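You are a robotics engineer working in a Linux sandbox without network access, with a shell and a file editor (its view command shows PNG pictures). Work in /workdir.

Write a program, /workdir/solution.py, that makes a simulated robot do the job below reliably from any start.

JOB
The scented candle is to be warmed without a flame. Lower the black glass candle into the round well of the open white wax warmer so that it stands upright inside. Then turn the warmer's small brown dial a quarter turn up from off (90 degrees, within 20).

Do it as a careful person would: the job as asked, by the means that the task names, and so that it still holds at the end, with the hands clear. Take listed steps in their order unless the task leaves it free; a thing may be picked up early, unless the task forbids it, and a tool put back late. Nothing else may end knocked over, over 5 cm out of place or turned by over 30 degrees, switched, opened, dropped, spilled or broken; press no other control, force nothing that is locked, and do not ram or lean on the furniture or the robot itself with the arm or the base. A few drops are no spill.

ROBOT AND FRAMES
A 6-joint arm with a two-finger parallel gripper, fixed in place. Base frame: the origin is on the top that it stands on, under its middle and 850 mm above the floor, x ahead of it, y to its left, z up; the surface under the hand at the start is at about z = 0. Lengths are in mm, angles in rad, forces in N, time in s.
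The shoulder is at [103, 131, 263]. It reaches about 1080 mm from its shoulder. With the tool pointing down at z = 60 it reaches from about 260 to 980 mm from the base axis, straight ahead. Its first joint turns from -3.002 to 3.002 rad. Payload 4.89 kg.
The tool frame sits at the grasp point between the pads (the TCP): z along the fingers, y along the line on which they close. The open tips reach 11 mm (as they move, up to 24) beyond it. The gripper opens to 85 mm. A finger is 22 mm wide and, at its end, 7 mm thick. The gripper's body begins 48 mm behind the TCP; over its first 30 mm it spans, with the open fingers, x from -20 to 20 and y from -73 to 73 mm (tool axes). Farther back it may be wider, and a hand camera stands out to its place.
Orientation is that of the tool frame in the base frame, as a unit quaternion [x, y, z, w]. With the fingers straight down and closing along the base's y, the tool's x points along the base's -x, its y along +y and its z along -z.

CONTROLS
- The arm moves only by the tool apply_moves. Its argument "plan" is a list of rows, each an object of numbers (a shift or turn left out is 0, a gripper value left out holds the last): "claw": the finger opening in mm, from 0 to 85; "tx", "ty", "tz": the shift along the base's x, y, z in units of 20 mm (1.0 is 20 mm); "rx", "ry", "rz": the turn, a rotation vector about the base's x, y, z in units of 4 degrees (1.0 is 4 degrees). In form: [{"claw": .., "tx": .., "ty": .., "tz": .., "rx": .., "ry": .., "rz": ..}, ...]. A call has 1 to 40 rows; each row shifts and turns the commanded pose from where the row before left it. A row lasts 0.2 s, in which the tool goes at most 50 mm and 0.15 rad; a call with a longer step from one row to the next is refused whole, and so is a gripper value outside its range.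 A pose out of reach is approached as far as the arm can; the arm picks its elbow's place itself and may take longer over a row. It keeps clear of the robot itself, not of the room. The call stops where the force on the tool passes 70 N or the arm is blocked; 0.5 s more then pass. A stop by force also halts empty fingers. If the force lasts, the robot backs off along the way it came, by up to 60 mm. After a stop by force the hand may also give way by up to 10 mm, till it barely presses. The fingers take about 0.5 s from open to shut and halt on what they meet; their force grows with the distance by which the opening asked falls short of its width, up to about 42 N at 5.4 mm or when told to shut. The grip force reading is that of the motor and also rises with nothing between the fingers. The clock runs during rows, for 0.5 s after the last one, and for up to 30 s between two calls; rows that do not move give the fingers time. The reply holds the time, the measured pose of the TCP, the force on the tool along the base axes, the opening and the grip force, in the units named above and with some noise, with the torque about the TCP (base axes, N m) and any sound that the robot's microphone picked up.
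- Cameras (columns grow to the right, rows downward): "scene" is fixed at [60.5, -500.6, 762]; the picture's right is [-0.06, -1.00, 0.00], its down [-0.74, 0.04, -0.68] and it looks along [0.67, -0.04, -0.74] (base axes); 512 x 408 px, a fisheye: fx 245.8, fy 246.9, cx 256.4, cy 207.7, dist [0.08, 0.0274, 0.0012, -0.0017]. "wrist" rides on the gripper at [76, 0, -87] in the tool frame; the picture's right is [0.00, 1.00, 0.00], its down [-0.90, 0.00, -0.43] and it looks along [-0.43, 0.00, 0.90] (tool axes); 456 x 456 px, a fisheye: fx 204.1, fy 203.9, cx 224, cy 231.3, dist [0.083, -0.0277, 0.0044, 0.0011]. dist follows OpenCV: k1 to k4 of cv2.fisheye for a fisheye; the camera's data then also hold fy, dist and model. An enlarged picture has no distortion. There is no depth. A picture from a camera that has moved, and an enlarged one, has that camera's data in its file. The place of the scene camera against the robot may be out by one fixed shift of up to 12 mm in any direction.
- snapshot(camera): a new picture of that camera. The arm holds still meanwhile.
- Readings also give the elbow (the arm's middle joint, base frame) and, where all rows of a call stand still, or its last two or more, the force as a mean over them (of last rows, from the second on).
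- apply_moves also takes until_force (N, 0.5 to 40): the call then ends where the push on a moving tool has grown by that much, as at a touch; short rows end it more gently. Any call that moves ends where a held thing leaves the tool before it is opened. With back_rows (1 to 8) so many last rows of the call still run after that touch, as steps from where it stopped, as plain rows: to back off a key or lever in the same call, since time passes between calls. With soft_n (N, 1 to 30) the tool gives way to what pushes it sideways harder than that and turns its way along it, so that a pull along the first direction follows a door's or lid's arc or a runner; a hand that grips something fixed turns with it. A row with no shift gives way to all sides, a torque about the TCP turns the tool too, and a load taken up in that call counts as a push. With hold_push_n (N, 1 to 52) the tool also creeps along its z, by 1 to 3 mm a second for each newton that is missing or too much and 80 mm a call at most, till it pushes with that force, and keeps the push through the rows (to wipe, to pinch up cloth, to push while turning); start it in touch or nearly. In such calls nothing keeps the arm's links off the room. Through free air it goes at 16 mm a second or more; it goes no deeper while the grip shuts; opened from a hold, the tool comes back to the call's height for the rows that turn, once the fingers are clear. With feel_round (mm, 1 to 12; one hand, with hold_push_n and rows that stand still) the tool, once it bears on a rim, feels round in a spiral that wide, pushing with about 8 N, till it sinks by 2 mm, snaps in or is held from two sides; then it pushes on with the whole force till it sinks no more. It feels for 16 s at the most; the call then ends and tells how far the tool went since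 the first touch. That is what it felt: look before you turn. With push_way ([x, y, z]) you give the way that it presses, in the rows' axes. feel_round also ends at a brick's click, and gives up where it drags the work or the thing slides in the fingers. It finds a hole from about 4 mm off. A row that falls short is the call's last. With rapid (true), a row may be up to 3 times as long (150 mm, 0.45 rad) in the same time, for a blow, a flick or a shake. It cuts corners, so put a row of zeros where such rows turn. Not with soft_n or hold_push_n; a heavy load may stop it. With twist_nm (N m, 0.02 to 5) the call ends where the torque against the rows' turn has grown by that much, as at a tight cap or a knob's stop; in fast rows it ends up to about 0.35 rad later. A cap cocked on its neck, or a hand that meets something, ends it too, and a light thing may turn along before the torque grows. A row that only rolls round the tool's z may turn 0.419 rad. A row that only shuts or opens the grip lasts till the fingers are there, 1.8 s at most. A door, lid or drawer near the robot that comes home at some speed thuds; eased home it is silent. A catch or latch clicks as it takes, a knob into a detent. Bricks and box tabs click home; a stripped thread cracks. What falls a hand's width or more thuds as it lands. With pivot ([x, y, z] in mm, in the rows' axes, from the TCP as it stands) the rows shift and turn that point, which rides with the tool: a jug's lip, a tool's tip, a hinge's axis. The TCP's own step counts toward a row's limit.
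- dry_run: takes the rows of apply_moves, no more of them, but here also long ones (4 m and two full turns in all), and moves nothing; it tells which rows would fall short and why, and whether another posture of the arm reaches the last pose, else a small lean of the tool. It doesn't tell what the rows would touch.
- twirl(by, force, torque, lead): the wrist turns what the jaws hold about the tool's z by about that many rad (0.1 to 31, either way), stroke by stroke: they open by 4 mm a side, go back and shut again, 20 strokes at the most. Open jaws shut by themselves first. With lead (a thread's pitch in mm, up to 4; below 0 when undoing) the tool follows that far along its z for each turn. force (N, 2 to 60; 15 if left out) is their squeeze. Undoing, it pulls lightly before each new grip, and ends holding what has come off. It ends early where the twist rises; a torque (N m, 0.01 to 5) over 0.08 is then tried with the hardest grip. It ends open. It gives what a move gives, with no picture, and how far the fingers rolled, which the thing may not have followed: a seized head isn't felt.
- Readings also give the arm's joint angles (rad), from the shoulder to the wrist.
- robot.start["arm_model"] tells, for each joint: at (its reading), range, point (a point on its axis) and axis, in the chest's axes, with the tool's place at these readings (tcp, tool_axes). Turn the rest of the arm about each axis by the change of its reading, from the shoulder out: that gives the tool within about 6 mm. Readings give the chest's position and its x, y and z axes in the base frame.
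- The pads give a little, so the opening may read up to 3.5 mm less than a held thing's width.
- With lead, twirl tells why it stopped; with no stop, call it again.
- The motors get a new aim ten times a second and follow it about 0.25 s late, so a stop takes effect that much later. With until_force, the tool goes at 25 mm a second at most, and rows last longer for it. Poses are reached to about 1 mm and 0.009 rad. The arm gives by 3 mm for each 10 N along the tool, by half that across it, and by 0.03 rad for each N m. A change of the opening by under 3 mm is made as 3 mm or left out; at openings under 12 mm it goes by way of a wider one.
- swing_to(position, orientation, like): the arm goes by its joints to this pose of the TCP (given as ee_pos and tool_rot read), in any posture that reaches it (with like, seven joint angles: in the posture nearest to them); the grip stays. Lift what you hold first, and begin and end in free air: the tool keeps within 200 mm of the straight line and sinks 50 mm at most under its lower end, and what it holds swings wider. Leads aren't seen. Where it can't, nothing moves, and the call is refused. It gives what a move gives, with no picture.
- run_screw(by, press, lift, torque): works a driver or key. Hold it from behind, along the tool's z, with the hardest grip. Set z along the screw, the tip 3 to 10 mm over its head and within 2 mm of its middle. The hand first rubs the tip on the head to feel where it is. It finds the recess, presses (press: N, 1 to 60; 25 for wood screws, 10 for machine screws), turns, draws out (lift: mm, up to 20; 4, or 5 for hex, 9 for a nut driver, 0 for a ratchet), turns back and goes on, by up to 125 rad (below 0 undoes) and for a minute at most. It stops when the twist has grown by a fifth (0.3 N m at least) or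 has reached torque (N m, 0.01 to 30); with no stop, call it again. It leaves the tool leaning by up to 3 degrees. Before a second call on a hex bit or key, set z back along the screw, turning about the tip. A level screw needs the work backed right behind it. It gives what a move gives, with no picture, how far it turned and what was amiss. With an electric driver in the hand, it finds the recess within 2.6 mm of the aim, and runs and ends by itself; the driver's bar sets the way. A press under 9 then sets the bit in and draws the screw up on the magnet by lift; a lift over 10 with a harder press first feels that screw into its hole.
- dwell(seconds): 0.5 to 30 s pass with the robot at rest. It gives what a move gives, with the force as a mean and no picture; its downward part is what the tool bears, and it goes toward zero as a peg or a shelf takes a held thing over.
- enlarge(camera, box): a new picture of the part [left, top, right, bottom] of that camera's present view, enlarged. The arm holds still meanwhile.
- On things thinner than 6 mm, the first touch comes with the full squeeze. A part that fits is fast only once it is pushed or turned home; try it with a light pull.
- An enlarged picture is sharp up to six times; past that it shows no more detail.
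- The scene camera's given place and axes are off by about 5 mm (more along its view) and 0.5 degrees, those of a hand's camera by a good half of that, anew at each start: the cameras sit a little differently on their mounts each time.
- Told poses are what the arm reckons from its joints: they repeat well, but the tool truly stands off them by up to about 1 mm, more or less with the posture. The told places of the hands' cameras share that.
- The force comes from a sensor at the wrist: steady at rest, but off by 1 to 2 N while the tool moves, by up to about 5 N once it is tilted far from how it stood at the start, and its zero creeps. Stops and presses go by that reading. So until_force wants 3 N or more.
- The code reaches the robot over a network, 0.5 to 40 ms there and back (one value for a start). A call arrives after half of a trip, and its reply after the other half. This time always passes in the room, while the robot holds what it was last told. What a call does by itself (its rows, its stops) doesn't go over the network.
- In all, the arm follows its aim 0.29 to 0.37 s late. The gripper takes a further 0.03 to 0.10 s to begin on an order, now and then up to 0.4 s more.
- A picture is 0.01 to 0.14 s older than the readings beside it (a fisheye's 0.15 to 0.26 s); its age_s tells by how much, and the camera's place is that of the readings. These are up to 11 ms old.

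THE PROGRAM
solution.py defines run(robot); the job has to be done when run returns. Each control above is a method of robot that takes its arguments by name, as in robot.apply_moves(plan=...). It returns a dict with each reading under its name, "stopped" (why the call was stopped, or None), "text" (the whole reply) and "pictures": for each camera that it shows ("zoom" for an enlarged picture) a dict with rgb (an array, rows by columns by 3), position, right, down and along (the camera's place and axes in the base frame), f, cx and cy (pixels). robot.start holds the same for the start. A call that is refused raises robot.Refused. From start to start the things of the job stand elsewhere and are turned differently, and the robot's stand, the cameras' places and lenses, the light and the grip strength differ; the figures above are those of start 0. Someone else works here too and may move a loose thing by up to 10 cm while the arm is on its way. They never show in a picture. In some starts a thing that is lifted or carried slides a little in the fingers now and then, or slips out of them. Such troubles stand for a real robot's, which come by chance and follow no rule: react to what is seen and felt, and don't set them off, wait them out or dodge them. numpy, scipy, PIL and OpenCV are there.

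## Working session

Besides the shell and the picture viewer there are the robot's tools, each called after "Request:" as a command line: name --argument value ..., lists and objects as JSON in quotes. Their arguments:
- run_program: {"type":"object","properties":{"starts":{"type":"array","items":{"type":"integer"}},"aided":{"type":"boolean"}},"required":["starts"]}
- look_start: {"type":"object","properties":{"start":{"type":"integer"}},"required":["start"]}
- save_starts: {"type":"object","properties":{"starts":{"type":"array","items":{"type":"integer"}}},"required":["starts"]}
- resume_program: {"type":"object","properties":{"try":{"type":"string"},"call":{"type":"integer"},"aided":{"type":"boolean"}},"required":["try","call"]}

Start 0 reads:
time: 0.0
ee_pos: [556.2, -22.0, 360.7]
tool_rot: [0.002, 1.0, 0.002, -0.001]
force: [0.0, 0.0, 0.0]
moment: [0.0, 0.0, 0.0]
gripper_width: 85.1
gripper_force: 0.0
joint angles: [-0.319, -0.009, 0.0, 1.799, 1.787, 1.569, -0.316]
elbow: [58.1, 7.9, 688.1]
chest position: [0.0, 0.1, 263.1]
chest axes: [[1.0, 0.0, 0.0], [0.0, 1.0, 0.0], [0.0, 0.0, 1.0]]
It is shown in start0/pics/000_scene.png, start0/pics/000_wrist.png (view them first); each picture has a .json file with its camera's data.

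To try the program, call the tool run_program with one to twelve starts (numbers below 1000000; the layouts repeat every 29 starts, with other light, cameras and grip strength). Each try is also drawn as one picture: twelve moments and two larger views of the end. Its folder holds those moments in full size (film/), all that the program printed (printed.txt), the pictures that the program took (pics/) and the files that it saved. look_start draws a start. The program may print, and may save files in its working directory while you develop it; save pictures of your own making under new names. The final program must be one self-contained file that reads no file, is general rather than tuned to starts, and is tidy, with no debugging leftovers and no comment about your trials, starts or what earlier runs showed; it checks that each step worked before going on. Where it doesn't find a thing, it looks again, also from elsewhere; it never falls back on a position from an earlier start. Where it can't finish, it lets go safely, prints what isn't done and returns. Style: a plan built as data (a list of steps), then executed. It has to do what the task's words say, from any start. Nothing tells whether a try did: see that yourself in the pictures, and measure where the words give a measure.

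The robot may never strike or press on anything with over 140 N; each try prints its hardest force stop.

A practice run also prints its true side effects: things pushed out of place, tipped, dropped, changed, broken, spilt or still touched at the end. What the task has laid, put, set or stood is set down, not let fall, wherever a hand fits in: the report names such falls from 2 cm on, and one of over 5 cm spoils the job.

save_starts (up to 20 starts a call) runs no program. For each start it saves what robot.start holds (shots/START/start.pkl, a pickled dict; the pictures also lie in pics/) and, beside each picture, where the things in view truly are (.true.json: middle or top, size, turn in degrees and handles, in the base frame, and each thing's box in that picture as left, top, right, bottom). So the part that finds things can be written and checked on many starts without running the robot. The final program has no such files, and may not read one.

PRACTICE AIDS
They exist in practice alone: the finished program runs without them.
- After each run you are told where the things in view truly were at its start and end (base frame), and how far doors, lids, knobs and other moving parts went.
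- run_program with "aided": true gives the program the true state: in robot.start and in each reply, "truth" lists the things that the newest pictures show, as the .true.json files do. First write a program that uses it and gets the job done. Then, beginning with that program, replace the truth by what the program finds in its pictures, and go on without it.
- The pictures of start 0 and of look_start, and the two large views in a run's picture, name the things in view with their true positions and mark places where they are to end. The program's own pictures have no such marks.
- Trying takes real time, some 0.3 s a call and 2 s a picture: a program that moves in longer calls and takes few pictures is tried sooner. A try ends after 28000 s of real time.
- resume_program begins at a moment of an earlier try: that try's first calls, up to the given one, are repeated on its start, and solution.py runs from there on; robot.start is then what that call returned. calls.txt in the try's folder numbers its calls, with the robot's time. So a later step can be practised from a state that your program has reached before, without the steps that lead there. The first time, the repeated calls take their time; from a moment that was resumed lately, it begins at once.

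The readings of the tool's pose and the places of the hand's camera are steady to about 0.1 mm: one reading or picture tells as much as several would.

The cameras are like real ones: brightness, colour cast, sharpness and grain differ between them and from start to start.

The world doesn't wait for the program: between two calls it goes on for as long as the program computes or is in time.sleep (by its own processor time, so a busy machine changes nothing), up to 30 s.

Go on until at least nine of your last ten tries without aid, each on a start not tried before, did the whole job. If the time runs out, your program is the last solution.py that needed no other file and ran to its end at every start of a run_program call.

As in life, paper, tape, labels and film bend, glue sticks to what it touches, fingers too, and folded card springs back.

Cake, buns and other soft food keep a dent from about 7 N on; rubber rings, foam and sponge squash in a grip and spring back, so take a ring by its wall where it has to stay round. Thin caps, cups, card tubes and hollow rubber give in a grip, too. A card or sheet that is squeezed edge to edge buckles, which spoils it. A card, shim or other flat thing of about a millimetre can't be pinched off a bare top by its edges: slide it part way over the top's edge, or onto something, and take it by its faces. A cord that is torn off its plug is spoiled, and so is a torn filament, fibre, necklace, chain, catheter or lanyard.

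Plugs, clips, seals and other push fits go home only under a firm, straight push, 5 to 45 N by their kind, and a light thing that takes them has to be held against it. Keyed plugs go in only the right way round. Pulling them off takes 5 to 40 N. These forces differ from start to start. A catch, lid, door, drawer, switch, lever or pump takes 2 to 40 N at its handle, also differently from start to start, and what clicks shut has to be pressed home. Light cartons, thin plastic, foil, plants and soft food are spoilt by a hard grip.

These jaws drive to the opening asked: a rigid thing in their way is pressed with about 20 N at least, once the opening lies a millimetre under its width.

```bash
cd /workdir; ls -laR . | head -50; cat start0/pics/*.json
```

```text
.:
total 16
drwxr-xr-x  4 agent agent 4096 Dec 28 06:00 .
drwxr-xr-x 22 root  root  4096 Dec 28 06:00 ..
drwxr-xr-x  2 agent agent 4096 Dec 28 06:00 pics
drwxr-xr-x  3 agent agent 4096 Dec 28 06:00 start0

./pics:
total 8
drwxr-xr-x 2 agent agent 4096 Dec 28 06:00 .
drwxr-xr-x 4 agent agent 4096 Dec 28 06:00 ..

./start0:
total 12
drwxr-xr-x 3 agent agent 4096 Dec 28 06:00 .
drwxr-xr-x 4 agent agent 4096 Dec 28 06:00 ..
drwxr-xr-x 2 agent agent 4096 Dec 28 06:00 pics

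./start0/pics:
total 688
drwxr-xr-x 2 agent agent   4096 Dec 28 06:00 .
drwxr-xr-x 3 agent agent   4096 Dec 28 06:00 ..
-rw-r--r-- 1 agent agent    268 Jan  1  1970 000_scene.json
-rw-r--r-- 1 agent agent 342511 Jan  1  1970 000_scene.png
-rw-r--r-- 1 agent agent    267 Jan  1  1970 000_wrist.json
-rw-r--r-- 1 agent agent 342806 Jan  1  1970 000_wrist.png
{"position": [60.5, -500.6, 762.0], "right": [-0.061, -0.9981, 0.0], "down": [-0.7356, 0.0449, -0.6759], "along": [0.6747, -0.0412, -0.737], "f": 245.8, "cx": 256.4, "cy": 207.7, "fy": 246.9, "dist": [0.08, 0.0274, 0.0012, -0.0017], "model": "fisheye", "age_s": 0.162}{"position": [479.8, -22.6, 447.9], "right": [0.0044, 1.0, 0.0033], "down": [0.9031, -0.0054, 0.4295], "along": [0.4295, 0.0011, -0.9031], "f": 204.1, "cx": 224.0, "cy": 231.3, "fy": 203.9, "dist": [0.083, -0.0277, 0.0044, 0.0011], "model": "fisheye", "age_s": 0.185}
```

View /workdir/start0/pics/000_scene.png

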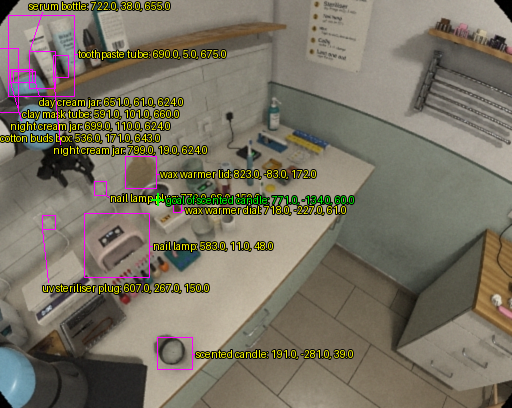

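View /workdir/start0/pics/000_wrist.png

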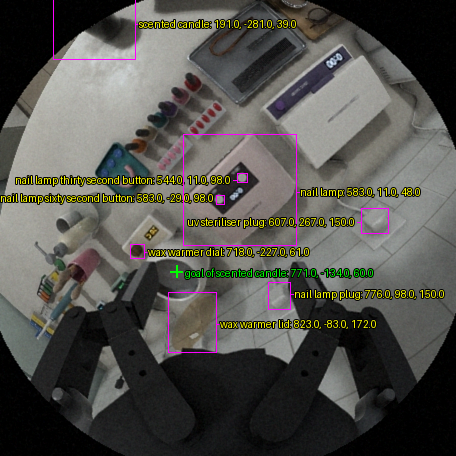

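Request:
save_starts --starts '[0,1,2,3,4,5,6,7,8,9,10,11,12,13,14,15,16,17,18,19]'

```text
shots/0: start.pkl, pics/000_scene.true.json, pics/000_wrist.true.json
shots/1: start.pkl, pics/000_scene.true.json, pics/000_wrist.true.json
shots/2: start.pkl, pics/000_scene.true.json, pics/000_wrist.true.json
shots/3: start.pkl, pics/000_scene.true.json, pics/000_wrist.true.json
shots/4: start.pkl, pics/000_scene.true.json, pics/000_wrist.true.json
shots/5: start.pkl, pics/000_scene.true.json, pics/000_wrist.true.json
shots/6: start.pkl, pics/000_scene.true.json, pics/000_wrist.true.json
shots/7: start.pkl, pics/000_scene.true.json, pics/000_wrist.true.json
shots/8: start.pkl, pics/000_scene.true.json, pics/000_wrist.true.json
shots/9: start.pkl, pics/000_scene.true.json, pics/000_wrist.true.json
shots/10: start.pkl, pics/000_scene.true.json, pics/000_wrist.true.json
shots/11: start.pkl, pics/000_scene.true.json, pics/000_wrist.true.json
shots/12: start.pkl, pics/000_scene.true.json, pics/000_wrist.true.json
shots/13: start.pkl, pics/000_scene.true.json, pics/000_wrist.true.json
shots/14: start.pkl, pics/000_scene.true.json, pics/000_wrist.true.json
shots/15: start.pkl, pics/000_scene.true.json, pics/000_wrist.true.json
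shots/16: start.pkl, pics/000_scene.true.json, pics/000_wrist.true.json
shots/17: start.pkl, pics/000_scene.true.json, pics/000_wrist.true.json
shots/18: start.pkl, pics/000_scene.true.json, pics/000_wrist.true.json
shots/19: start.pkl, pics/000_scene.true.json, pics/000_wrist.true.json
```

```bash
cd /workdir; ls -R shots | head -30; cat shots/0/pics/*.true.json; nproc; python -V; python -c "import cv2,scipy,numpy;print(cv2.__version__,scipy.__version__,numpy.__version__)"; pip list 2>/dev/null
```

```text
shots:
0
1
10
11
12
13
14
15
16
17
18
19
2
3
4
5
6
7
8
9

shots/0:
pics
start.pkl

shots/0/pics:
000_scene.json
000_scene.png
000_scene.true.json
{"time_s": 0.0, "things": [{"name": "scented candle", "centre": [191.0, -281.0, 39.0], "size": [72.0, 72.0, 78.0], "yaw": 94.0, "tilt": 0, "foot_top_z": [0.0, 78.0], "box": [157, 337, 192, 369]}, {"name": "wax pot", "top": [771.0, -134.0, 60.0], "size": [95.0, 95.0], "yaw": -45.0}, {"name": "wax warmer dial", "centre": [718.0, -227.0, 61.0], "handles": [[718.0, -227.0, 64.0]], "moves": "turns", "axis": [0.0, 0.0, -1.0], "pivot": [718.0, -227.0, 50.0], "now": 0.0, "shut_open": [0.0, 180.0], "box": [173, 204, 181, 212]}, {"name": "nail lamp sixty second button", "centre": [583.0, -29.0, 98.0], "handles": [[583.0, -29.0, 102.0]], "moves": "slides", "axis": [0.0, 0.0, -1.0], "now": -0.0, "shut_open": [0.0, 4.0]}, {"name": "nail lamp thirty second button", "centre": [544.0, 11.0, 98.0], "handles": [[544.0, 11.0, 102.0]], "moves": "slides", "axis": [0.0, 0.0, -1.0], "now": -0.0, "shut_open": [0.0, 4.0]}, {"name": "day cream jar", "centre": [651.0, 61.0, 624.0], "size": [57.0, 57.0, 48.0], "yaw": -45.0, "tilt": 0, "foot_top_z": [600.0, 648.0], "box": [13, 71, 35, 82]}, {"name": "nail lamp", "centre": [583.0, 11.0, 48.0], "size":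 [198.0, 140.0, 95.0], "yaw": -45.0, "tilt": 0, "foot_top_z": [0.0, 95.0], "box": [84, 213, 149, 277]}, {"name": "clay mask tube", "centre": [591.0, 101.0, 660.0], "size": [48.0, 32.0, 120.0], "yaw": 141.0, "tilt": 0, "foot_top_z": [600.0, 720.0], "box": [-36, 48, 18, 112]}, {"name": "nail lamp plug", "centre": [776.0, 98.0, 150.0], "size": [36.0, 40.0, 43.0], "yaw": -45.0, "tilt": 90, "foot_top_z": [130.0, 170.0], "box": [94, 181, 106, 195]}, {"name": "night cream jar", "centre": [699.0, 110.0, 624.0], "size": [57.0, 57.0, 48.0], "yaw": -47.0, "tilt": 0, "foot_top_z": [600.0, 648.0], "box": [10, 69, 32, 82]}, {"name": "wax warmer lid", "centre": [823.0, -83.0, 172.0], "handles": [[818.0, -87.0, 251.0]], "moves": "turns", "axis": [-0.71, 0.71, 0.0], "pivot": [821.0, -84.0, 100.0], "now": 88.0, "shut_open": [0.0, 88.0], "box": [125, 156, 156, 188]}, {"name": "toothpaste tube", "centre": [690.0, 5.0, 675.0], "size": [48.0, 32.0, 150.0], "yaw": -50.0, "tilt": 0, "foot_top_z": [600.0, 750.0], "box": [8, 15, 74, 96]}, {"name": "serum bottle", "centre": [722.0, 38.0, 655.0], "size": [32.0, 32.0, 110.0], "yaw": -41.0, "tilt": 0, "foot_top_z": [600.0, 710.0], "box": [29, 51, 55, 88]}, {"name": "cotton buds box", "centre": [536.0, 171.0, 643.0], "size": [80.0, 50.0, 85.0], "yaw": -47.0, "tilt": 0, "foot_top_z": [600.0, 685.0], "box": [-59, 74, -6, 134]}, {"name": "uv steriliser plug", "centre": [607.0, 267.0, 150.0], "size": [36.0, 40.0, 43.0], "yaw": -45.0, "tilt": 90, "foot_top_z": [130.0, 170.0], "box": [42, 215, 55, 229]}, {"name": "night cream jar", "centre": [799.0, 19.0, 624.0], "size": [57.0, 57.0, 48.0], "yaw": 132.0, "tilt": 0, "foot_top_z": [600.0, 648.0], "box": [53, 55, 68, 77]}]}{"time_s": 0.0, "things": [{"name": "scented candle", "centre": [191.0, -281.0, 39.0], "size":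 [72.0, 72.0, 78.0], "yaw": 94.0, "tilt": 0, "foot_top_z": [0.0, 78.0], "box": [53, -7, 135, 59]}, {"name": "wax pot", "top": [771.0, -134.0, 60.0], "size": [95.0, 95.0], "yaw": -45.0}, {"name": "wax warmer dial", "centre": [718.0, -227.0, 61.0], "handles": [[718.0, -227.0, 64.0]], "moves": "turns", "axis": [0.0, 0.0, -1.0], "pivot": [718.0, -227.0, 50.0], "now": 0.0, "shut_open": [0.0, 180.0], "box": [130, 244, 144, 258]}, {"name": "nail lamp sixty second button", "centre": [583.0, -29.0, 98.0], "handles": [[583.0, -29.0, 102.0]], "moves": "slides", "axis": [0.0, 0.0, -1.0], "now": -0.0, "shut_open": [0.0, 4.0], "box": [216, 195, 224, 204]}, {"name": "nail lamp thirty second button", "centre": [544.0, 11.0, 98.0], "handles": [[544.0, 11.0, 102.0]], "moves": "slides", "axis": [0.0, 0.0, -1.0], "now": -0.0, "shut_open": [0.0, 4.0], "box": [237, 173, 247, 182]}, {"name": "day cream jar", "centre": [651.0, 61.0, 624.0], "size": [57.0, 57.0, 48.0], "yaw": -45.0, "tilt": 0, "foot_top_z": [600.0, 648.0]}, {"name": "nail lamp", "centre": [583.0, 11.0, 48.0], "size": [198.0, 140.0, 95.0], "yaw": -45.0, "tilt": 0, "foot_top_z": [0.0, 95.0], "box": [183, 134, 296, 245]}, {"name": "clay mask tube", "centre": [591.0, 101.0, 660.0], "size": [48.0, 32.0, 120.0], "yaw": 141.0, "tilt": 0, "foot_top_z": [600.0, 720.0]}, {"name": "nail lamp plug", "centre": [776.0, 98.0, 150.0], "size": [36.0, 40.0, 43.0], "yaw": -45.0, "tilt": 90, "foot_top_z": [130.0, 170.0], "box": [268, 282, 290, 309]}, {"name": "night cream jar", "centre": [699.0, 110.0, 624.0], "size": [57.0, 57.0, 48.0], "yaw": -47.0, "tilt": 0, "foot_top_z": [600.0, 648.0]}, {"name": "wax warmer lid", "centre": [823.0, -83.0, 172.0], "handles": [[818.0, -87.0, 251.0]], "moves": "turns", "axis": [-0.71, 0.71, 0.0], "pivot": [821.0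, -84.0, 100.0], "now": 88.0, "shut_open": [0.0, 88.0], "box": [168, 292, 216, 352]}, {"name": "toothpaste tube", "centre": [690.0, 5.0, 675.0], "size": [48.0, 32.0, 150.0], "yaw": -50.0, "tilt": 0, "foot_top_z": [600.0, 750.0]}, {"name": "serum bottle", "centre": [722.0, 38.0, 655.0], "size": [32.0, 32.0, 110.0], "yaw": -41.0, "tilt": 0, "foot_top_z": [600.0, 710.0]}, {"name": "cotton buds box", "centre": [536.0, 171.0, 643.0], "size": [80.0, 50.0, 85.0], "yaw": -47.0, "tilt": 0, "foot_top_z": [600.0, 685.0]}, {"name": "uv steriliser plug", "centre": [607.0, 267.0, 150.0], "size": [36.0, 40.0, 43.0], "yaw": -45.0, "tilt": 90, "foot_top_z": [130.0, 170.0], "box": [361, 208, 388, 233]}, {"name": "night cream jar", "centre": [799.0, 19.0, 624.0], "size": [57.0, 57.0, 48.0], "yaw": 132.0, "tilt": 0, "foot_top_z": [600.0, 648.0]}]}2
Python 3.13.15
4.12.0 1.16.1 2.3.5
```

Request:
save_starts --starts '[20,21,22,23,24,25,26,27,28,29,30,31,32,33,34,35,36,37,38,39]'

```text
shots/20: start.pkl, pics/000_scene.true.json, pics/000_wrist.true.json
shots/21: start.pkl, pics/000_scene.true.json, pics/000_wrist.true.json
shots/22: start.pkl, pics/000_scene.true.json, pics/000_wrist.true.json
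shots/23: start.pkl, pics/000_scene.true.json, pics/000_wrist.true.json
shots/24: start.pkl, pics/000_scene.true.json, pics/000_wrist.true.json
shots/25: start.pkl, pics/000_scene.true.json, pics/000_wrist.true.json
shots/26: start.pkl, pics/000_scene.true.json, pics/000_wrist.true.json
shots/27: start.pkl, pics/000_scene.true.json, pics/000_wrist.true.json
shots/28: start.pkl, pics/000_scene.true.json, pics/000_wrist.true.json
shots/29: start.pkl, pics/000_scene.true.json, pics/000_wrist.true.json
shots/30: start.pkl, pics/000_scene.true.json, pics/000_wrist.true.json
shots/31: start.pkl, pics/000_scene.true.json, pics/000_wrist.true.json
shots/32: start.pkl, pics/000_scene.true.json, pics/000_wrist.true.json
shots/33: start.pkl, pics/000_scene.true.json, pics/000_wrist.true.json
shots/34: start.pkl, pics/000_scene.true.json, pics/000_wrist.true.json
shots/35: start.pkl, pics/000_scene.true.json, pics/000_wrist.true.json
shots/36: start.pkl, pics/000_scene.true.json, pics/000_wrist.true.json
shots/37: start.pkl, pics/000_scene.true.json, pics/000_wrist.true.json
shots/38: start.pkl, pics/000_scene.true.json, pics/000_wrist.true.json
shots/39: start.pkl, pics/000_scene.true.json, pics/000_wrist.true.json
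```

```bash
cd /workdir; cat > summ.py <<'E'
import json,pickle,numpy as np,sys
for s in range(40):
    t=json.load(open(f'shots/{s}/pics/000_scene.true.json'))['things']
    w=json.load(open(f'shots/{s}/pics/000_wrist.true.json'))['things']
    d={x['name']:x for x in w}; d.update({x['name']:x for x in t})
    st=pickle.load(open(f'shots/{s}/start.pkl','rb'))
    c=d.get('scented candle',{});p=d.get('wax pot',{});k=d.get('wax warmer dial',{});l=d.get('wax warmer lid',{})
    print(s,'C',c.get('centre'),c.get('size'),'P',p.get('top'),p.get('size'),p.get('yaw'),'D',k.get('centre'),k.get('now'),'L',l.get('centre'),l.get('now'),'ee',st['ee_pos'],'cam',np.round(st['pictures']['scene']['position']))
st=pickle.load(open(f'shots/0/start.pkl','rb'))
for k,v in st.items():
    if k!='pictures': print(k,v)
print({k:v for k,v in st['pictures']['wrist'].items() if k!='rgb'})
E
python summ.py
```

```text
0 C [191.0, -281.0, 39.0] [72.0, 72.0, 78.0] P [771.0, -134.0, 60.0] [95.0, 95.0] -45.0 D [718.0, -227.0, 61.0] 0.0 L [823.0, -83.0, 172.0] 88.0 ee [556.2, -22.0, 360.7] cam [  60. -501.  762.]
1 C [357.0, -249.0, 39.0] [72.0, 72.0, 78.0] P [783.0, -162.0, 60.0] [95.0, 95.0] -40.0 D [738.0, -258.0, 61.0] 0.0 L None None ee [345.2, -422.3, 333.7] cam [ 399. -486.  767.]
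2 C [299.0, -310.0, 39.0] [72.0, 72.0, 78.0] P None None None D None None L [698.0, -98.0, 172.0] 88.0 ee [533.9, 32.9, 370.3] cam [ 65. 497. 616.]
3 C [396.0, -520.0, 39.0] [72.0, 72.0, 78.0] P [827.0, -210.0, 60.0] [95.0, 95.0] -39.0 D [784.0, -308.0, 61.0] 0.0 L None None ee [442.9, -201.9, 343.0] cam [ 225. -653.  760.]
4 C [519.0, -403.0, 39.0] [72.0, 72.0, 78.0] P [806.0, -169.0, 60.0] [95.0, 95.0] -45.0 D [753.0, -262.0, 61.0] 0.0 L [858.0, -118.0, 172.0] 88.0 ee [624.6, -162.9, 370.2] cam [ 232. -655.  604.]
5 C [356.0, -266.0, 39.0] [72.0, 72.0, 78.0] P [771.0, -134.0, 60.0] [95.0, 95.0] -45.0 D [718.0, -227.0, 61.0] 0.0 L None None ee [355.4, 155.8, 345.8] cam [  60. -646.  762.]
6 C [338.0, -205.0, 39.0] [72.0, 72.0, 78.0] P [771.0, -134.0, 60.0] [95.0, 95.0] -45.0 D [718.0, -227.0, 61.0] 0.0 L None None ee [473.6, 2.6, 414.0] cam [ 232. -490.  613.]
7 C [217.0, -255.0, 39.0] [72.0, 72.0, 78.0] P None None None D [718.0, -227.0, 61.0] 0.0 L None None ee [362.4, 138.8, 331.6] cam [  62. -501.  603.]
8 C [383.0, -232.0, 39.0] [72.0, 72.0, 78.0] P [803.0, -198.0, 60.0] [95.0, 95.0] -60.0 D [727.0, -274.0, 61.0] 0.0 L [866.0, -162.0, 172.0] 88.0 ee [573.1, -254.1, 422.0] cam [ 65. 502. 613.]
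9 C [315.0, -381.0, 39.0] [72.0, 72.0, 78.0] P [752.0, -141.0, 60.0] [95.0, 95.0] -45.0 D [699.0, -233.0, 61.0] 0.0 L [804.0, -89.0, 172.0] 88.0 ee [614.4, -36.3, 324.8] cam [ 399. -648.  759.]
10 C [149.0, -281.0, 39.0] [72.0, 72.0, 78.0] P [735.0, -99.0, 60.0] [95.0, 95.0] -45.0 D [682.0, -191.0, 61.0] 0.0 L None None ee [267.7, -521.2, 395.2] cam [ 404. -648.  599.]
11 C [221.0, -361.0, 39.0] [72.0, 72.0, 78.0] P [806.0, -169.0, 60.0] [95.0, 95.0] -45.0 D [753.0, -262.0, 61.0] 0.0 L None None ee [498.9, -391.1, 401.1] cam [  60. -649.  762.]
12 C [426.0, -339.0, 39.0] [72.0, 72.0, 78.0] P [776.0, -177.0, 60.0] [95.0, 95.0] -46.0 D [721.0, -269.0, 61.0] 0.0 L None None ee [494.4, -357.8, 385.6] cam [  53. -502.  759.]
13 C [254.0, -385.0, 39.0] [72.0, 72.0, 78.0] P [764.0, -164.0, 60.0] [95.0, 95.0] -47.0 D [707.0, -255.0, 61.0] 0.0 L None None ee [226.3, -576.9, 390.0] cam [ 399. -500.  759.]
14 C [308.0, -270.0, 39.0] [72.0, 72.0, 78.0] P [726.0, -126.0, 60.0] [95.0, 95.0] -29.0 D [700.0, -230.0, 61.0] 0.0 L None None ee [490.2, -337.9, 417.9] cam [  53. -490.  763.]
15 C [544.0, -442.0, 39.0] [72.0, 72.0, 78.0] P [771.0, -134.0, 60.0] [95.0, 95.0] -45.0 D [718.0, -227.0, 61.0] 0.0 L None None ee [404.0, -490.1, 337.4] cam [ 412. -640.  612.]
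16 C [268.0, -245.0, 39.0] [72.0, 72.0, 78.0] P [735.0, -99.0, 60.0] [95.0, 95.0] -45.0 D [682.0, -191.0, 61.0] 0.0 L None None ee [477.3, -407.8, 317.9] cam [ 64. 494. 616.]
17 C [446.0, -328.0, 39.0] [72.0, 72.0, 78.0] P [739.0, -125.0, 60.0] [95.0, 95.0] 35.0 D [822.0, -193.0, 61.0] 0.0 L None None ee [369.2, 118.8, 353.6] cam [  57. -503.  761.]
18 C [273.0, -262.0, 39.0] [72.0, 72.0, 78.0] P [806.0, -170.0, 60.0] [95.0, 95.0] -45.0 D [753.0, -262.0, 61.0] 0.0 L None None ee [360.7, 143.5, 355.1] cam [ 226. -639.  604.]
19 C [419.0, -308.0, 39.0] [72.0, 72.0, 78.0] P [745.0, -195.0, 60.0] [95.0, 95.0] -118.0 D [641.0, -171.0, 61.0] 0.0 L None None ee [434.4, -397.5, 359.0] cam [ 395. -644.  601.]
20 C [200.0, -267.0, 39.0] [72.0, 72.0, 78.0] P [771.0, -134.0, 60.0] [95.0, 95.0] -45.0 D [718.0, -227.0, 61.0] 0.0 L None None ee [360.8, 145.1, 400.3] cam [ 227. -496.  600.]
21 C [489.0, -358.0, 39.0] [72.0, 72.0, 78.0] P [752.0, -142.0, 60.0] [95.0, 95.0] -135.0 D [659.0, -88.0, 61.0] 0.0 L [803.0, -194.0, 172.0] 87.9 ee [606.0, -72.4, 387.0] cam [ 58. 500. 761.]
22 C [479.0, -526.0, 39.0] [72.0, 72.0, 78.0] P [772.0, -164.0, 60.0] [95.0, 95.0] -120.0 D [669.0, -136.0, 61.0] 0.0 L None None ee [439.3, -288.8, 363.4] cam [ 216. -642.  762.]
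23 C [330.0, -351.0, 39.0] [72.0, 72.0, 78.0] P [819.0, -200.0, 60.0] [95.0, 95.0] -128.0 D [720.0, -160.0, 61.0] 0.0 L None None ee [367.6, 125.2, 332.3] cam [ 64. 500. 767.]
24 C [477.0, -385.0, 39.0] [72.0, 72.0, 78.0] P [735.0, -99.0, 60.0] [95.0, 95.0] -45.0 D [682.0, -191.0, 61.0] 0.0 L [787.0, -47.0, 172.0] 88.0 ee [554.0, -145.7, 328.5] cam [ 393. -493.  762.]
25 C [353.0, -281.0, 39.0] [72.0, 72.0, 78.0] P None None None D [777.0, -303.0, 61.0] 0.0 L None None ee [528.8, -4.2, 354.7] cam [ 65. 502. 612.]
26 C [297.0, -191.0, 39.0] [72.0, 72.0, 78.0] P [774.0, -188.0, 60.0] [95.0, 95.0] -141.0 D [688.0, -125.0, 61.0] 0.0 L [820.0, -244.0, 172.0] 87.5 ee [555.8, -135.0, 390.2] cam [ 228. -503.  762.]
27 C [192.0, -290.0, 39.0] [72.0, 72.0, 78.0] P [770.0, -191.0, 60.0] [95.0, 95.0] -115.0 D [665.0, -174.0, 61.0] 0.0 L None None ee [367.4, -449.7, 368.4] cam [ 406. -640.  764.]
28 C [405.0, -341.0, 39.0] [72.0, 72.0, 78.0] P [711.0, -116.0, 60.0] [95.0, 95.0] -31.0 D [682.0, -219.0, 61.0] 0.0 L None None ee [420.7, -153.9, 315.0] cam [ 65. 503. 611.]
29 C [191.0, -281.0, 39.0] [72.0, 72.0, 78.0] P [771.0, -134.0, 60.0] [95.0, 95.0] -45.0 D [718.0, -227.0, 61.0] 0.0 L [823.0, -82.0, 172.0] 88.0 ee [598.6, -146.6, 327.1] cam [  58. -502.  601.]
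30 C [357.0, -249.0, 39.0] [72.0, 72.0, 78.0] P [783.0, -162.0, 60.0] [95.0, 95.0] -40.0 D [738.0, -258.0, 61.0] 0.0 L None None ee [305.1, -432.7, 318.7] cam [ 402. -488.  765.]
31 C [299.0, -310.0, 39.0] [72.0, 72.0, 78.0] P [744.0, -156.0, 60.0] [95.0, 95.0] 38.0 D [829.0, -220.0, 61.0] 0.0 L None None ee [455.6, 132.1, 315.1] cam [ 229. -494.  764.]
32 C [396.0, -520.0, 39.0] [72.0, 72.0, 78.0] P [827.0, -211.0, 60.0] [95.0, 95.0] -39.0 D [784.0, -308.0, 61.0] 0.0 L None None ee [182.1, -462.1, 421.2] cam [  58. -652.  761.]
33 C [519.0, -403.0, 39.0] [72.0, 72.0, 78.0] P [806.0, -169.0, 60.0] [95.0, 95.0] -45.0 D [753.0, -262.0, 61.0] 0.0 L None None ee [339.5, -297.2, 397.1] cam [ 232. -490.  613.]
34 C [356.0, -266.0, 39.0] [72.0, 72.0, 78.0] P [771.0, -134.0, 60.0] [95.0, 95.0] -45.0 D [718.0, -227.0, 61.0] 0.0 L None None ee [534.5, -213.5, 346.9] cam [ 63. 494. 619.]
35 C [338.0, -205.0, 39.0] [72.0, 72.0, 78.0] P [771.0, -134.0, 60.0] [95.0, 95.0] -45.0 D [718.0, -227.0, 61.0] 0.0 L [823.0, -83.0, 172.0] 88.0 ee [560.4, -3.0, 356.6] cam [ 65. 503. 610.]
36 C [217.0, -255.0, 39.0] [72.0, 72.0, 78.0] P [771.0, -134.0, 60.0] [95.0, 95.0] -45.0 D [718.0, -227.0, 61.0] 0.0 L None None ee [242.3, -414.7, 411.1] cam [ 228. -487.  610.]
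37 C [383.0, -232.0, 39.0] [72.0, 72.0, 78.0] P [803.0, -198.0, 60.0] [95.0, 95.0] -60.0 D [727.0, -274.0, 61.0] 0.0 L None None ee [296.0, -516.9, 361.7] cam [ 391. -640.  767.]
38 C [315.0, -381.0, 39.0] [72.0, 72.0, 78.0] P [752.0, -140.0, 60.0] [95.0, 95.0] -45.0 D [699.0, -233.0, 61.0] 0.0 L [804.0, -89.0, 172.0] 88.0 ee [497.4, -68.6, 391.7] cam [  60. -488.  614.]
39 C [149.0, -281.0, 39.0] [72.0, 72.0, 78.0] P None None None D [682.0, -191.0, 61.0] 0.0 L None None ee [299.9, -543.7, 409.7] cam [  61. -640.  613.]
stopped None
text time: 0.0
ee_pos: [556.2, -22.0, 360.7]
tool_rot: [0.002, 1.0, 0.002, -0.001]
force: [0.0, 0.0, 0.0]
moment: [0.0, 0.0, 0.0]
gripper_width: 85.1
gripper_force: 0.0
joint angles: [-0.319, -0.009, 0.0, 1.799, 1.787, 1.569, -0.316]
elbow: [58.1, 7.9, 688.1]
chest position: [0.0, 0.1, 263.1]
chest axes: [[1.0, 0.0, 0.0], [0.0, 1.0, 0.0], [0.0, 0.0, 1.0]]
time 0.0
ee_pos [556.2, -22.0, 360.7]
tool_rot [0.002, 1.0, 0.002, -0.001]
force [0.0, 0.0, 0.0]
moment [0.0, 0.0, 0.0]
gripper_width 85.1
gripper_force 0.0
joint angles [-0.319, -0.009, 0.0, 1.799, 1.787, 1.569, -0.316]
elbow [58.1, 7.9, 688.1]
chest position [0.0, 0.1, 263.1]
chest axes [[1.0, 0.0, 0.0], [0.0, 1.0, 0.0], [0.0, 0.0, 1.0]]
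arm_model {'at': [-0.3187, -0.00942, 0.0, 1.79856, 1.78704, 1.56835, -0.31503], 'range': [[-2.96706, 2.96706], [-1.65806, 1.95477], [0.0, 0.0], [0.03491, 2.86234], [-1.15192, 4.76475], [-2.96706, 2.96706], [-3.05433, 3.05433]], 'point': [[60.0, 0.0, 0.0], [103.2, 131.1, 0.0], [103.2, 131.1, 0.0], [58.4, 7.9, 425.0], [421.8, -112.0, 340.1], [461.6, 8.6, 340.1], [556.4, -22.4, 239.9]], 'axis': [[0.0, 0.0, 1.0], [0.3133, 0.9497, 0.0], [0.0, 0.0, 0.0], [0.3133, 0.9497, 0.0], [-0.3133, -0.9497, 0.0], [-0.9497, 0.3133, 0.0021], [-0.0012, 0.003, -1.0]], 'slides': [False, False, False, False, False, False, False], 'tcp': [556.3, -22.0, 97.8], 'tool_axes': [[-1.0, 0.0036, 0.0012], [0.0036, 1.0, 0.003], [-0.0012, 0.003, -1.0]]}
{'position': array([479.8, -22.6, 447.9]), 'right': array([0.0044, 1.    , 0.0033]), 'down': array([ 0.9031, -0.0054,  0.4295]), 'along': array([ 0.4295,  0.0011, -0.9031]), 'f': 204.1, 'cx': 224.0, 'cy': 231.3, 'fy': 203.9, 'dist': array([ 0.083 , -0.0277,  0.0044,  0.0011]), 'model': 'fisheye', 'age_s': 0.185}
```

```bash
cd /workdir; cat > mont.py <<'E'
import pickle,numpy as np,cv2,sys
def load(s): return pickle.load(open(f'shots/{s}/start.pkl','rb'))
def mont(ims,n):
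    h=max(i.shape[0] for i in ims);w=max(i.shape[1] for i in ims)
    ims=[np.pad(i,((0,h-i.shape[0]),(0,w-i.shape[1]),(0,0))) for i in ims]
    while len(ims)%n: ims.append(np.zeros_like(ims[0]))
    return np.vstack([np.hstack(ims[i:i+n]) for i in range(0,len(ims),n)])
if __name__=='__main__':
  for name,ss in dict(a=range(0,12),b=range(12,24),c=range(24,36)).items():
    for cam in ['scene','wrist']:
        ims=[]
        for s in ss:
            im=load(s)['pictures'][cam]['rgb'][:,:,::-1].copy()
            cv2.putText(im,str(s),(5,20),0,0.7,(0,255,255),2);ims.append(im)
        cv2.imwrite(f'pics/m_{cam}_{name}.png',mont(ims,4))
E
python mont.py
```

```text
(no output)
```

View /workdir/pics/m_scene_a.png

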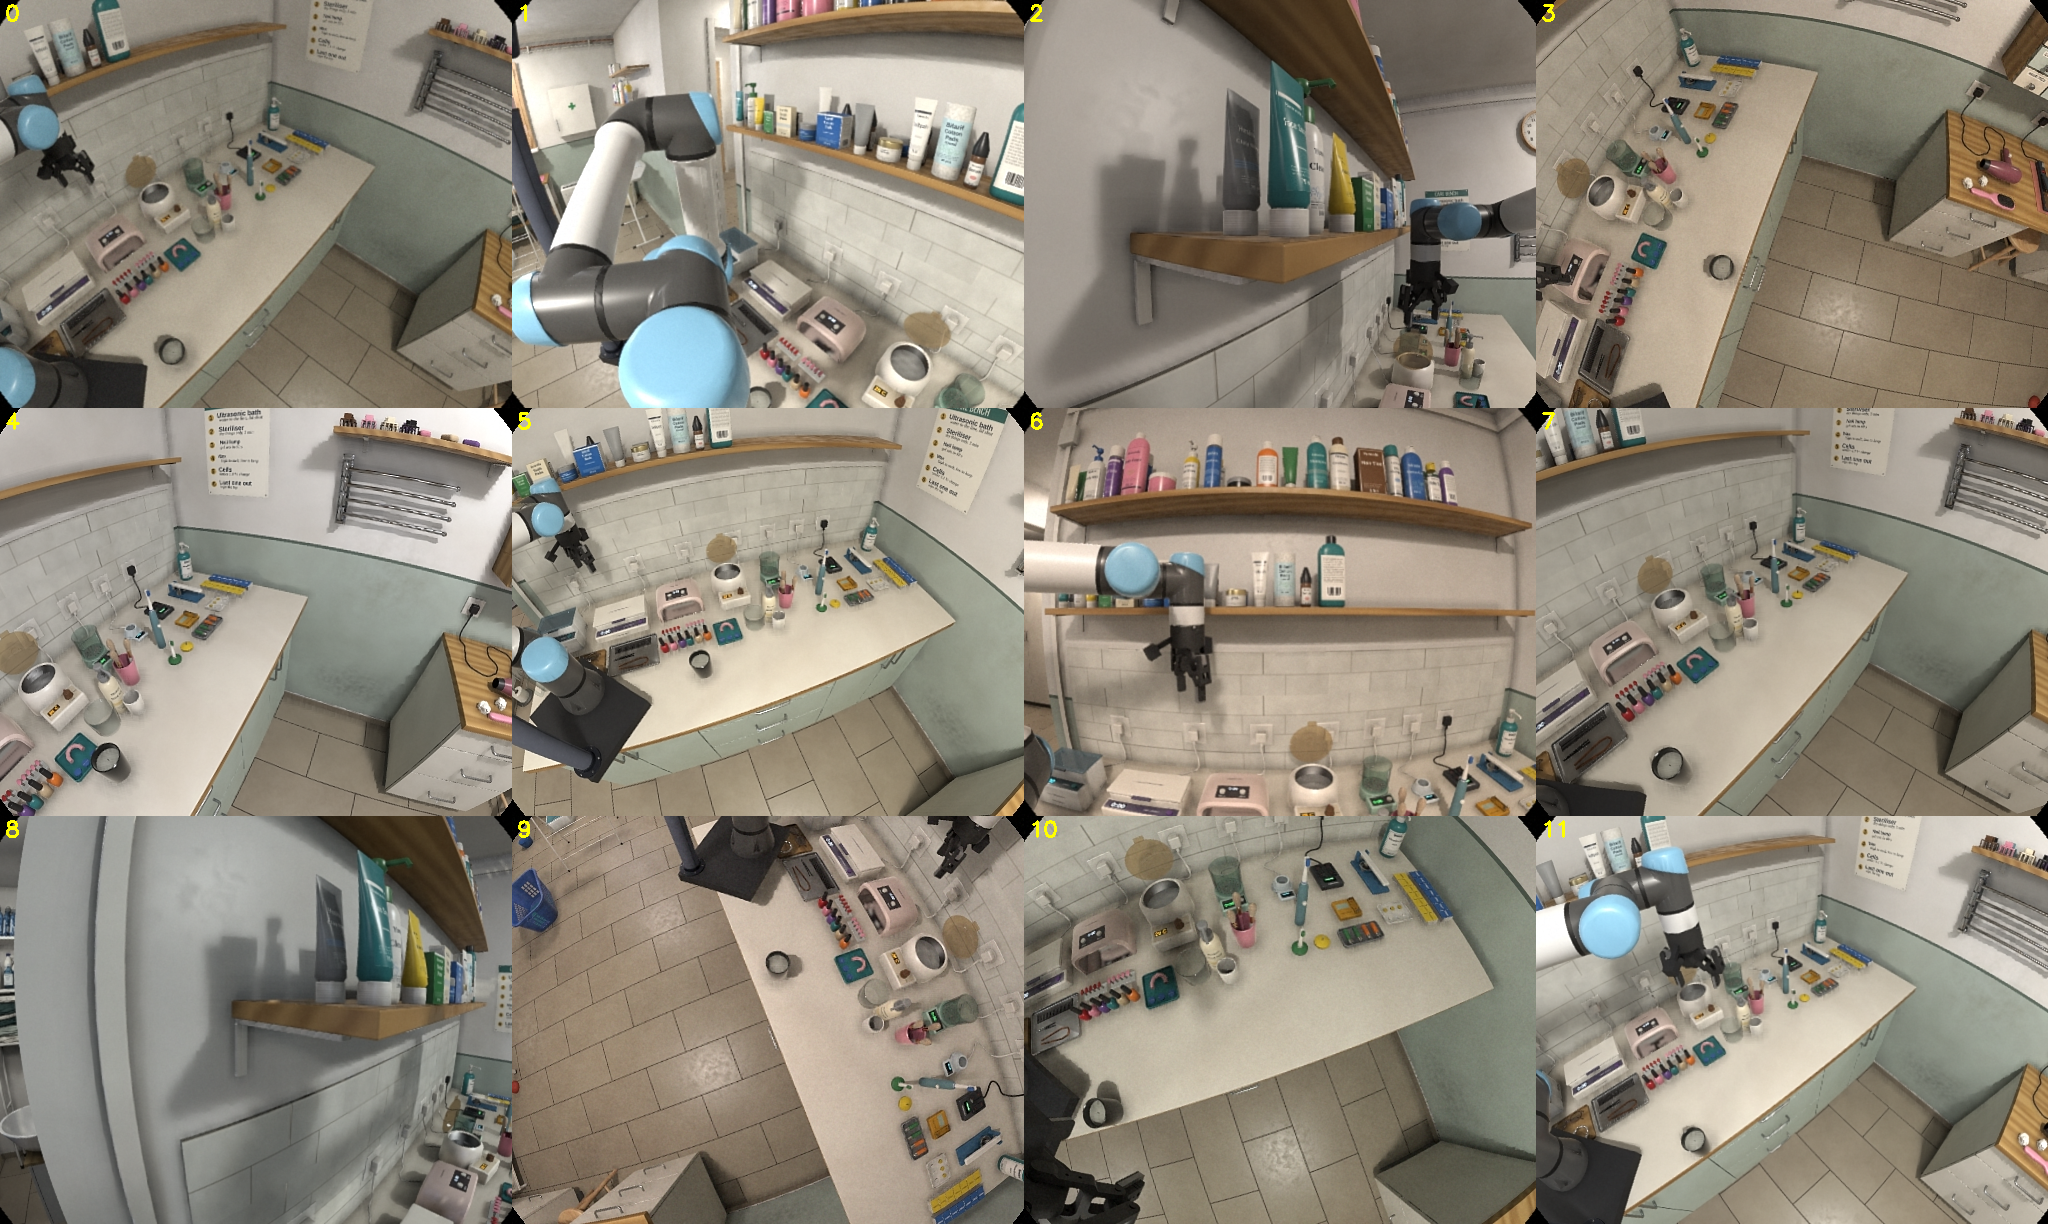

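View /workdir/pics/m_wrist_b.png

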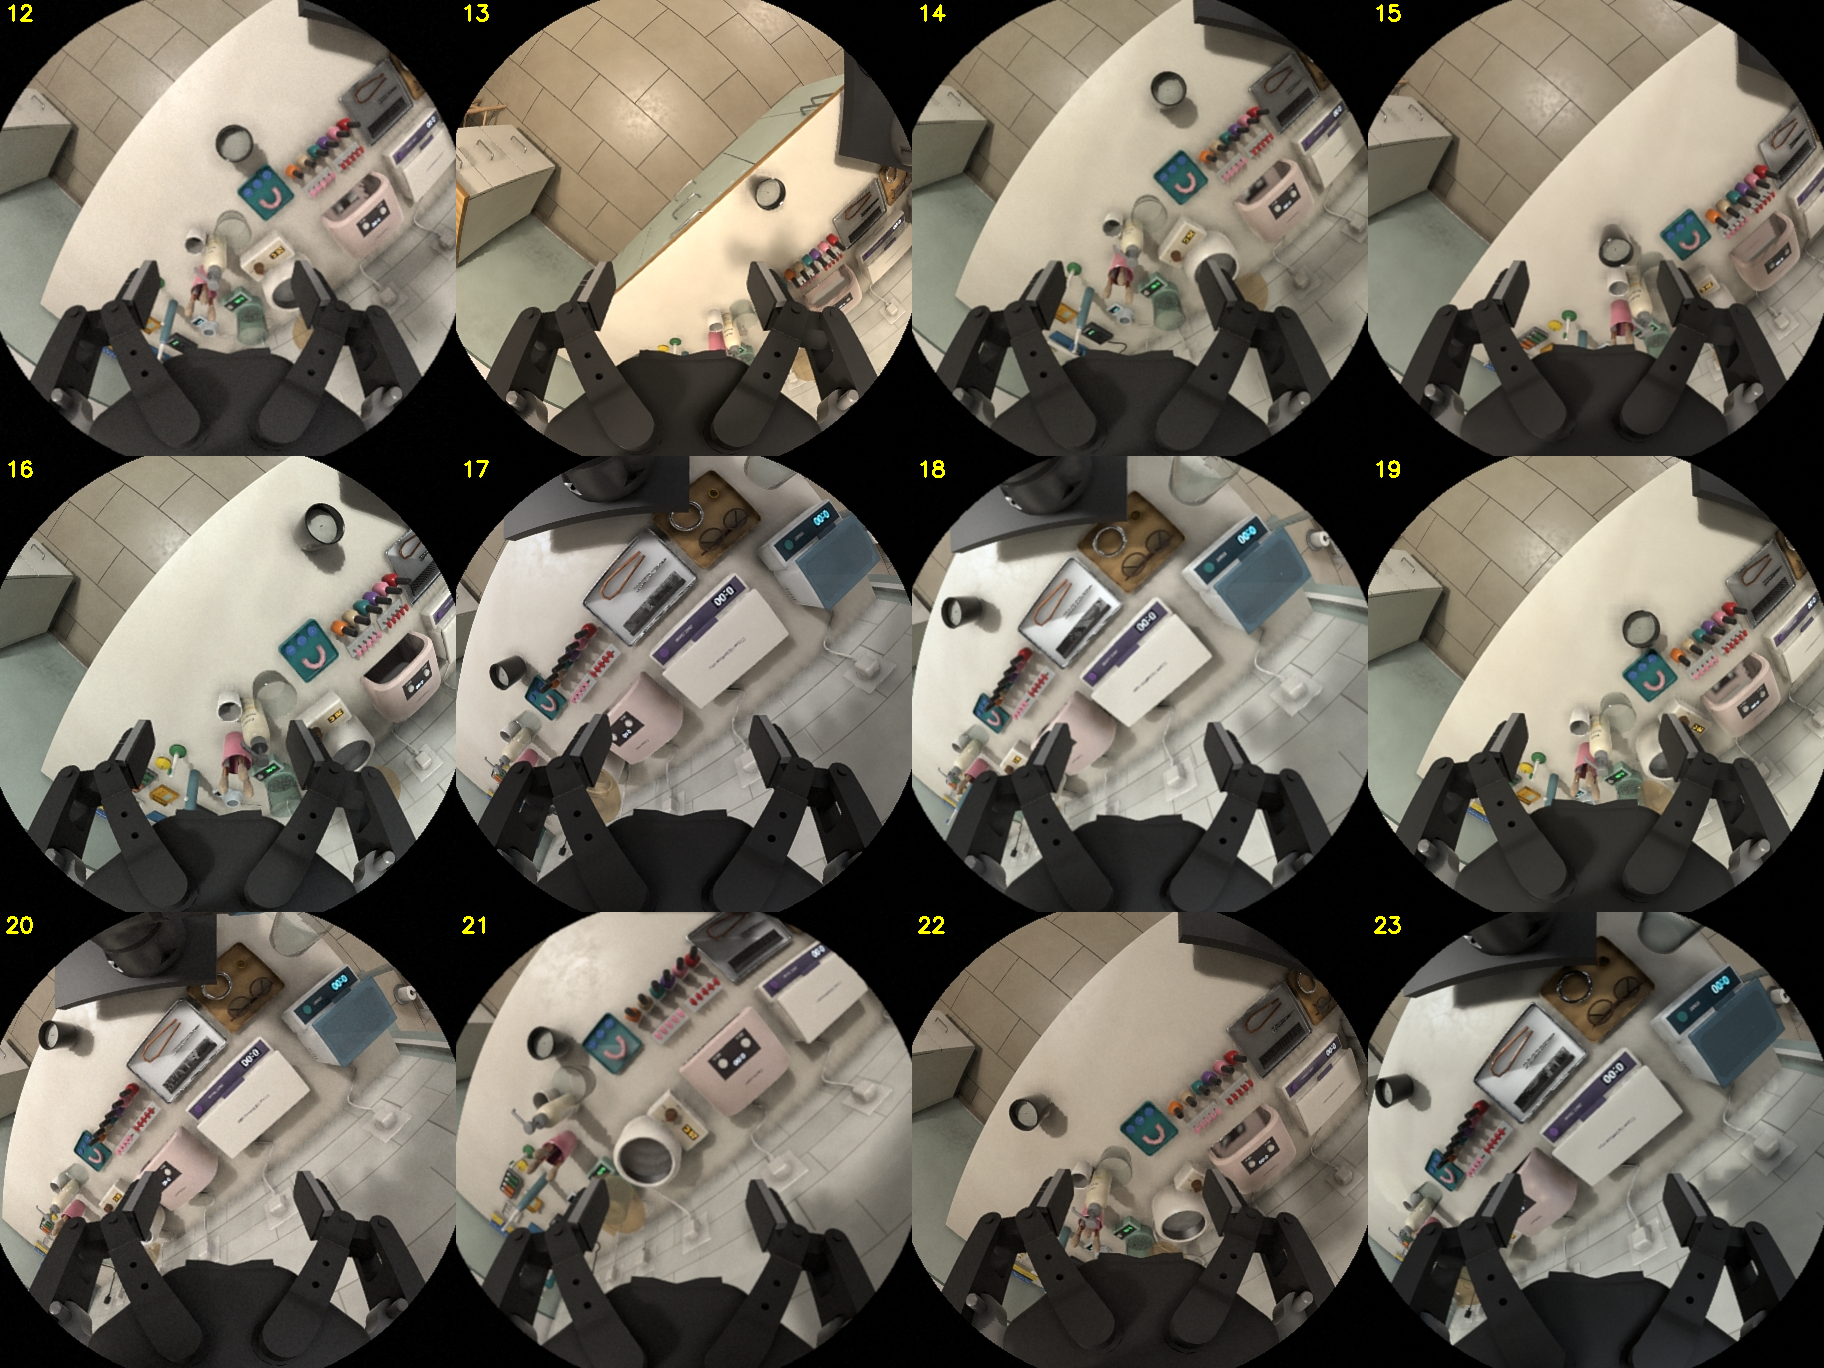

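```bash
cd /workdir; cat > lib0.py <<'E'
import numpy as np, cv2, pickle
from scipy.spatial.transform import Rotation as Rot
def down(az):
    c,s=np.cos(az),np.sin(az)
    return Rot.from_matrix(np.array([[c,s,0],[s,-c,0],[0,0,-1.]]).T)
class Arm:
    def __init__(s,robot): s.r=robot; s.last=robot.start
    @property
    def pos(s): return np.array(s.last['ee_pos'],float)
    @property
    def rot(s): return Rot.from_quat(s.last['tool_rot'])
    def go(s,p=None,R=None,claw=None,step=35,ang=0.12,**kw):
        d=np.zeros(3) if p is None else np.array(p,float)-s.pos
        w=np.zeros(3) if R is None else (R*s.rot.inv()).as_rotvec()
        n=int(max(1,np.ceil(np.linalg.norm(d)/step),np.ceil(np.linalg.norm(w)/ang)))
        row=dict(zip(('tx','ty','tz'),map(float,d/n/20)));row.update(zip(('rx','ry','rz'),map(float,np.degrees(w)/n/4)))
        if claw is not None: row['claw']=claw
        s.last=s.r.apply_moves(plan=[row]*n,**kw)
        print('go',None if p is None else np.round(p,1),'->',s.last['ee_pos'],s.last['force'],s.last['gripper_width'],s.last['gripper_force'],s.last['stopped'],s.last['joint angles'] if 'joint angles' in s.last else '', list(s.last.get('pictures',{})))
        return s.last
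E
cat lib0.py > solution.py; cat >> solution.py <<'E'
def run(robot):
    a=Arm(robot)
    print(robot.start.keys())
    T={t['name']:t for t in robot.start['truth']} if isinstance(robot.start['truth'],list) else robot.start['truth']
    P=np.array(T['wax pot']['top']); yaw=np.radians(T['wax pot']['yaw']); C=np.array(T['scented candle']['centre']);D=np.array(T['wax warmer dial']['centre'])
    az=yaw-np.pi/2; f=np.array([np.cos(az),np.sin(az),0])
    log=[]
    def snap(zoom=None):
        r=robot.snapshot(camera='wrist'); log.append(r); print(r['text'])
        if zoom: log.append(robot.enlarge(camera='wrist',box=zoom))
    a.go([560,-280,300],down(az)); snap()
    a.go([*(P+f*110)[:2],240]); snap([150,150,330,330])
    a.go([*(P+f*30)[:2],230]); snap([130,130,330,330])
    a.go([*(D+f*10)[:2],160]); snap([170,190,280,300])
    a.go([*(P+f*110)[:2],240])
    a.go([*(C)[:2],250],down(np.radians(-135))); snap([170,160,280,270])
    a.go([*(C)[:2],140]); snap([130,130,330,330])
    a.go([*(C)[:2],62]); snap()
    a.go(claw=0); snap()
    a.go([*(C)[:2],200]); snap(); print(robot.dwell(seconds=1)['text'])
    a.go([*(P+f*110)[:2],220],down(az)); snap()
    a.go([*(P)[:2],200],down(az)); snap()
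    a.go([*(P)[:2],135]); snap()
    a.go([*(P)[:2],110],until_force=5,step=5); snap()
    a.go(claw=85); snap()
    a.go([*(P)[:2],200]); snap()
    a.go([*(D)[:2],200]); snap()
    pickle.dump(log,open('log.pkl','wb'))
E
```

```text
(no output)
```

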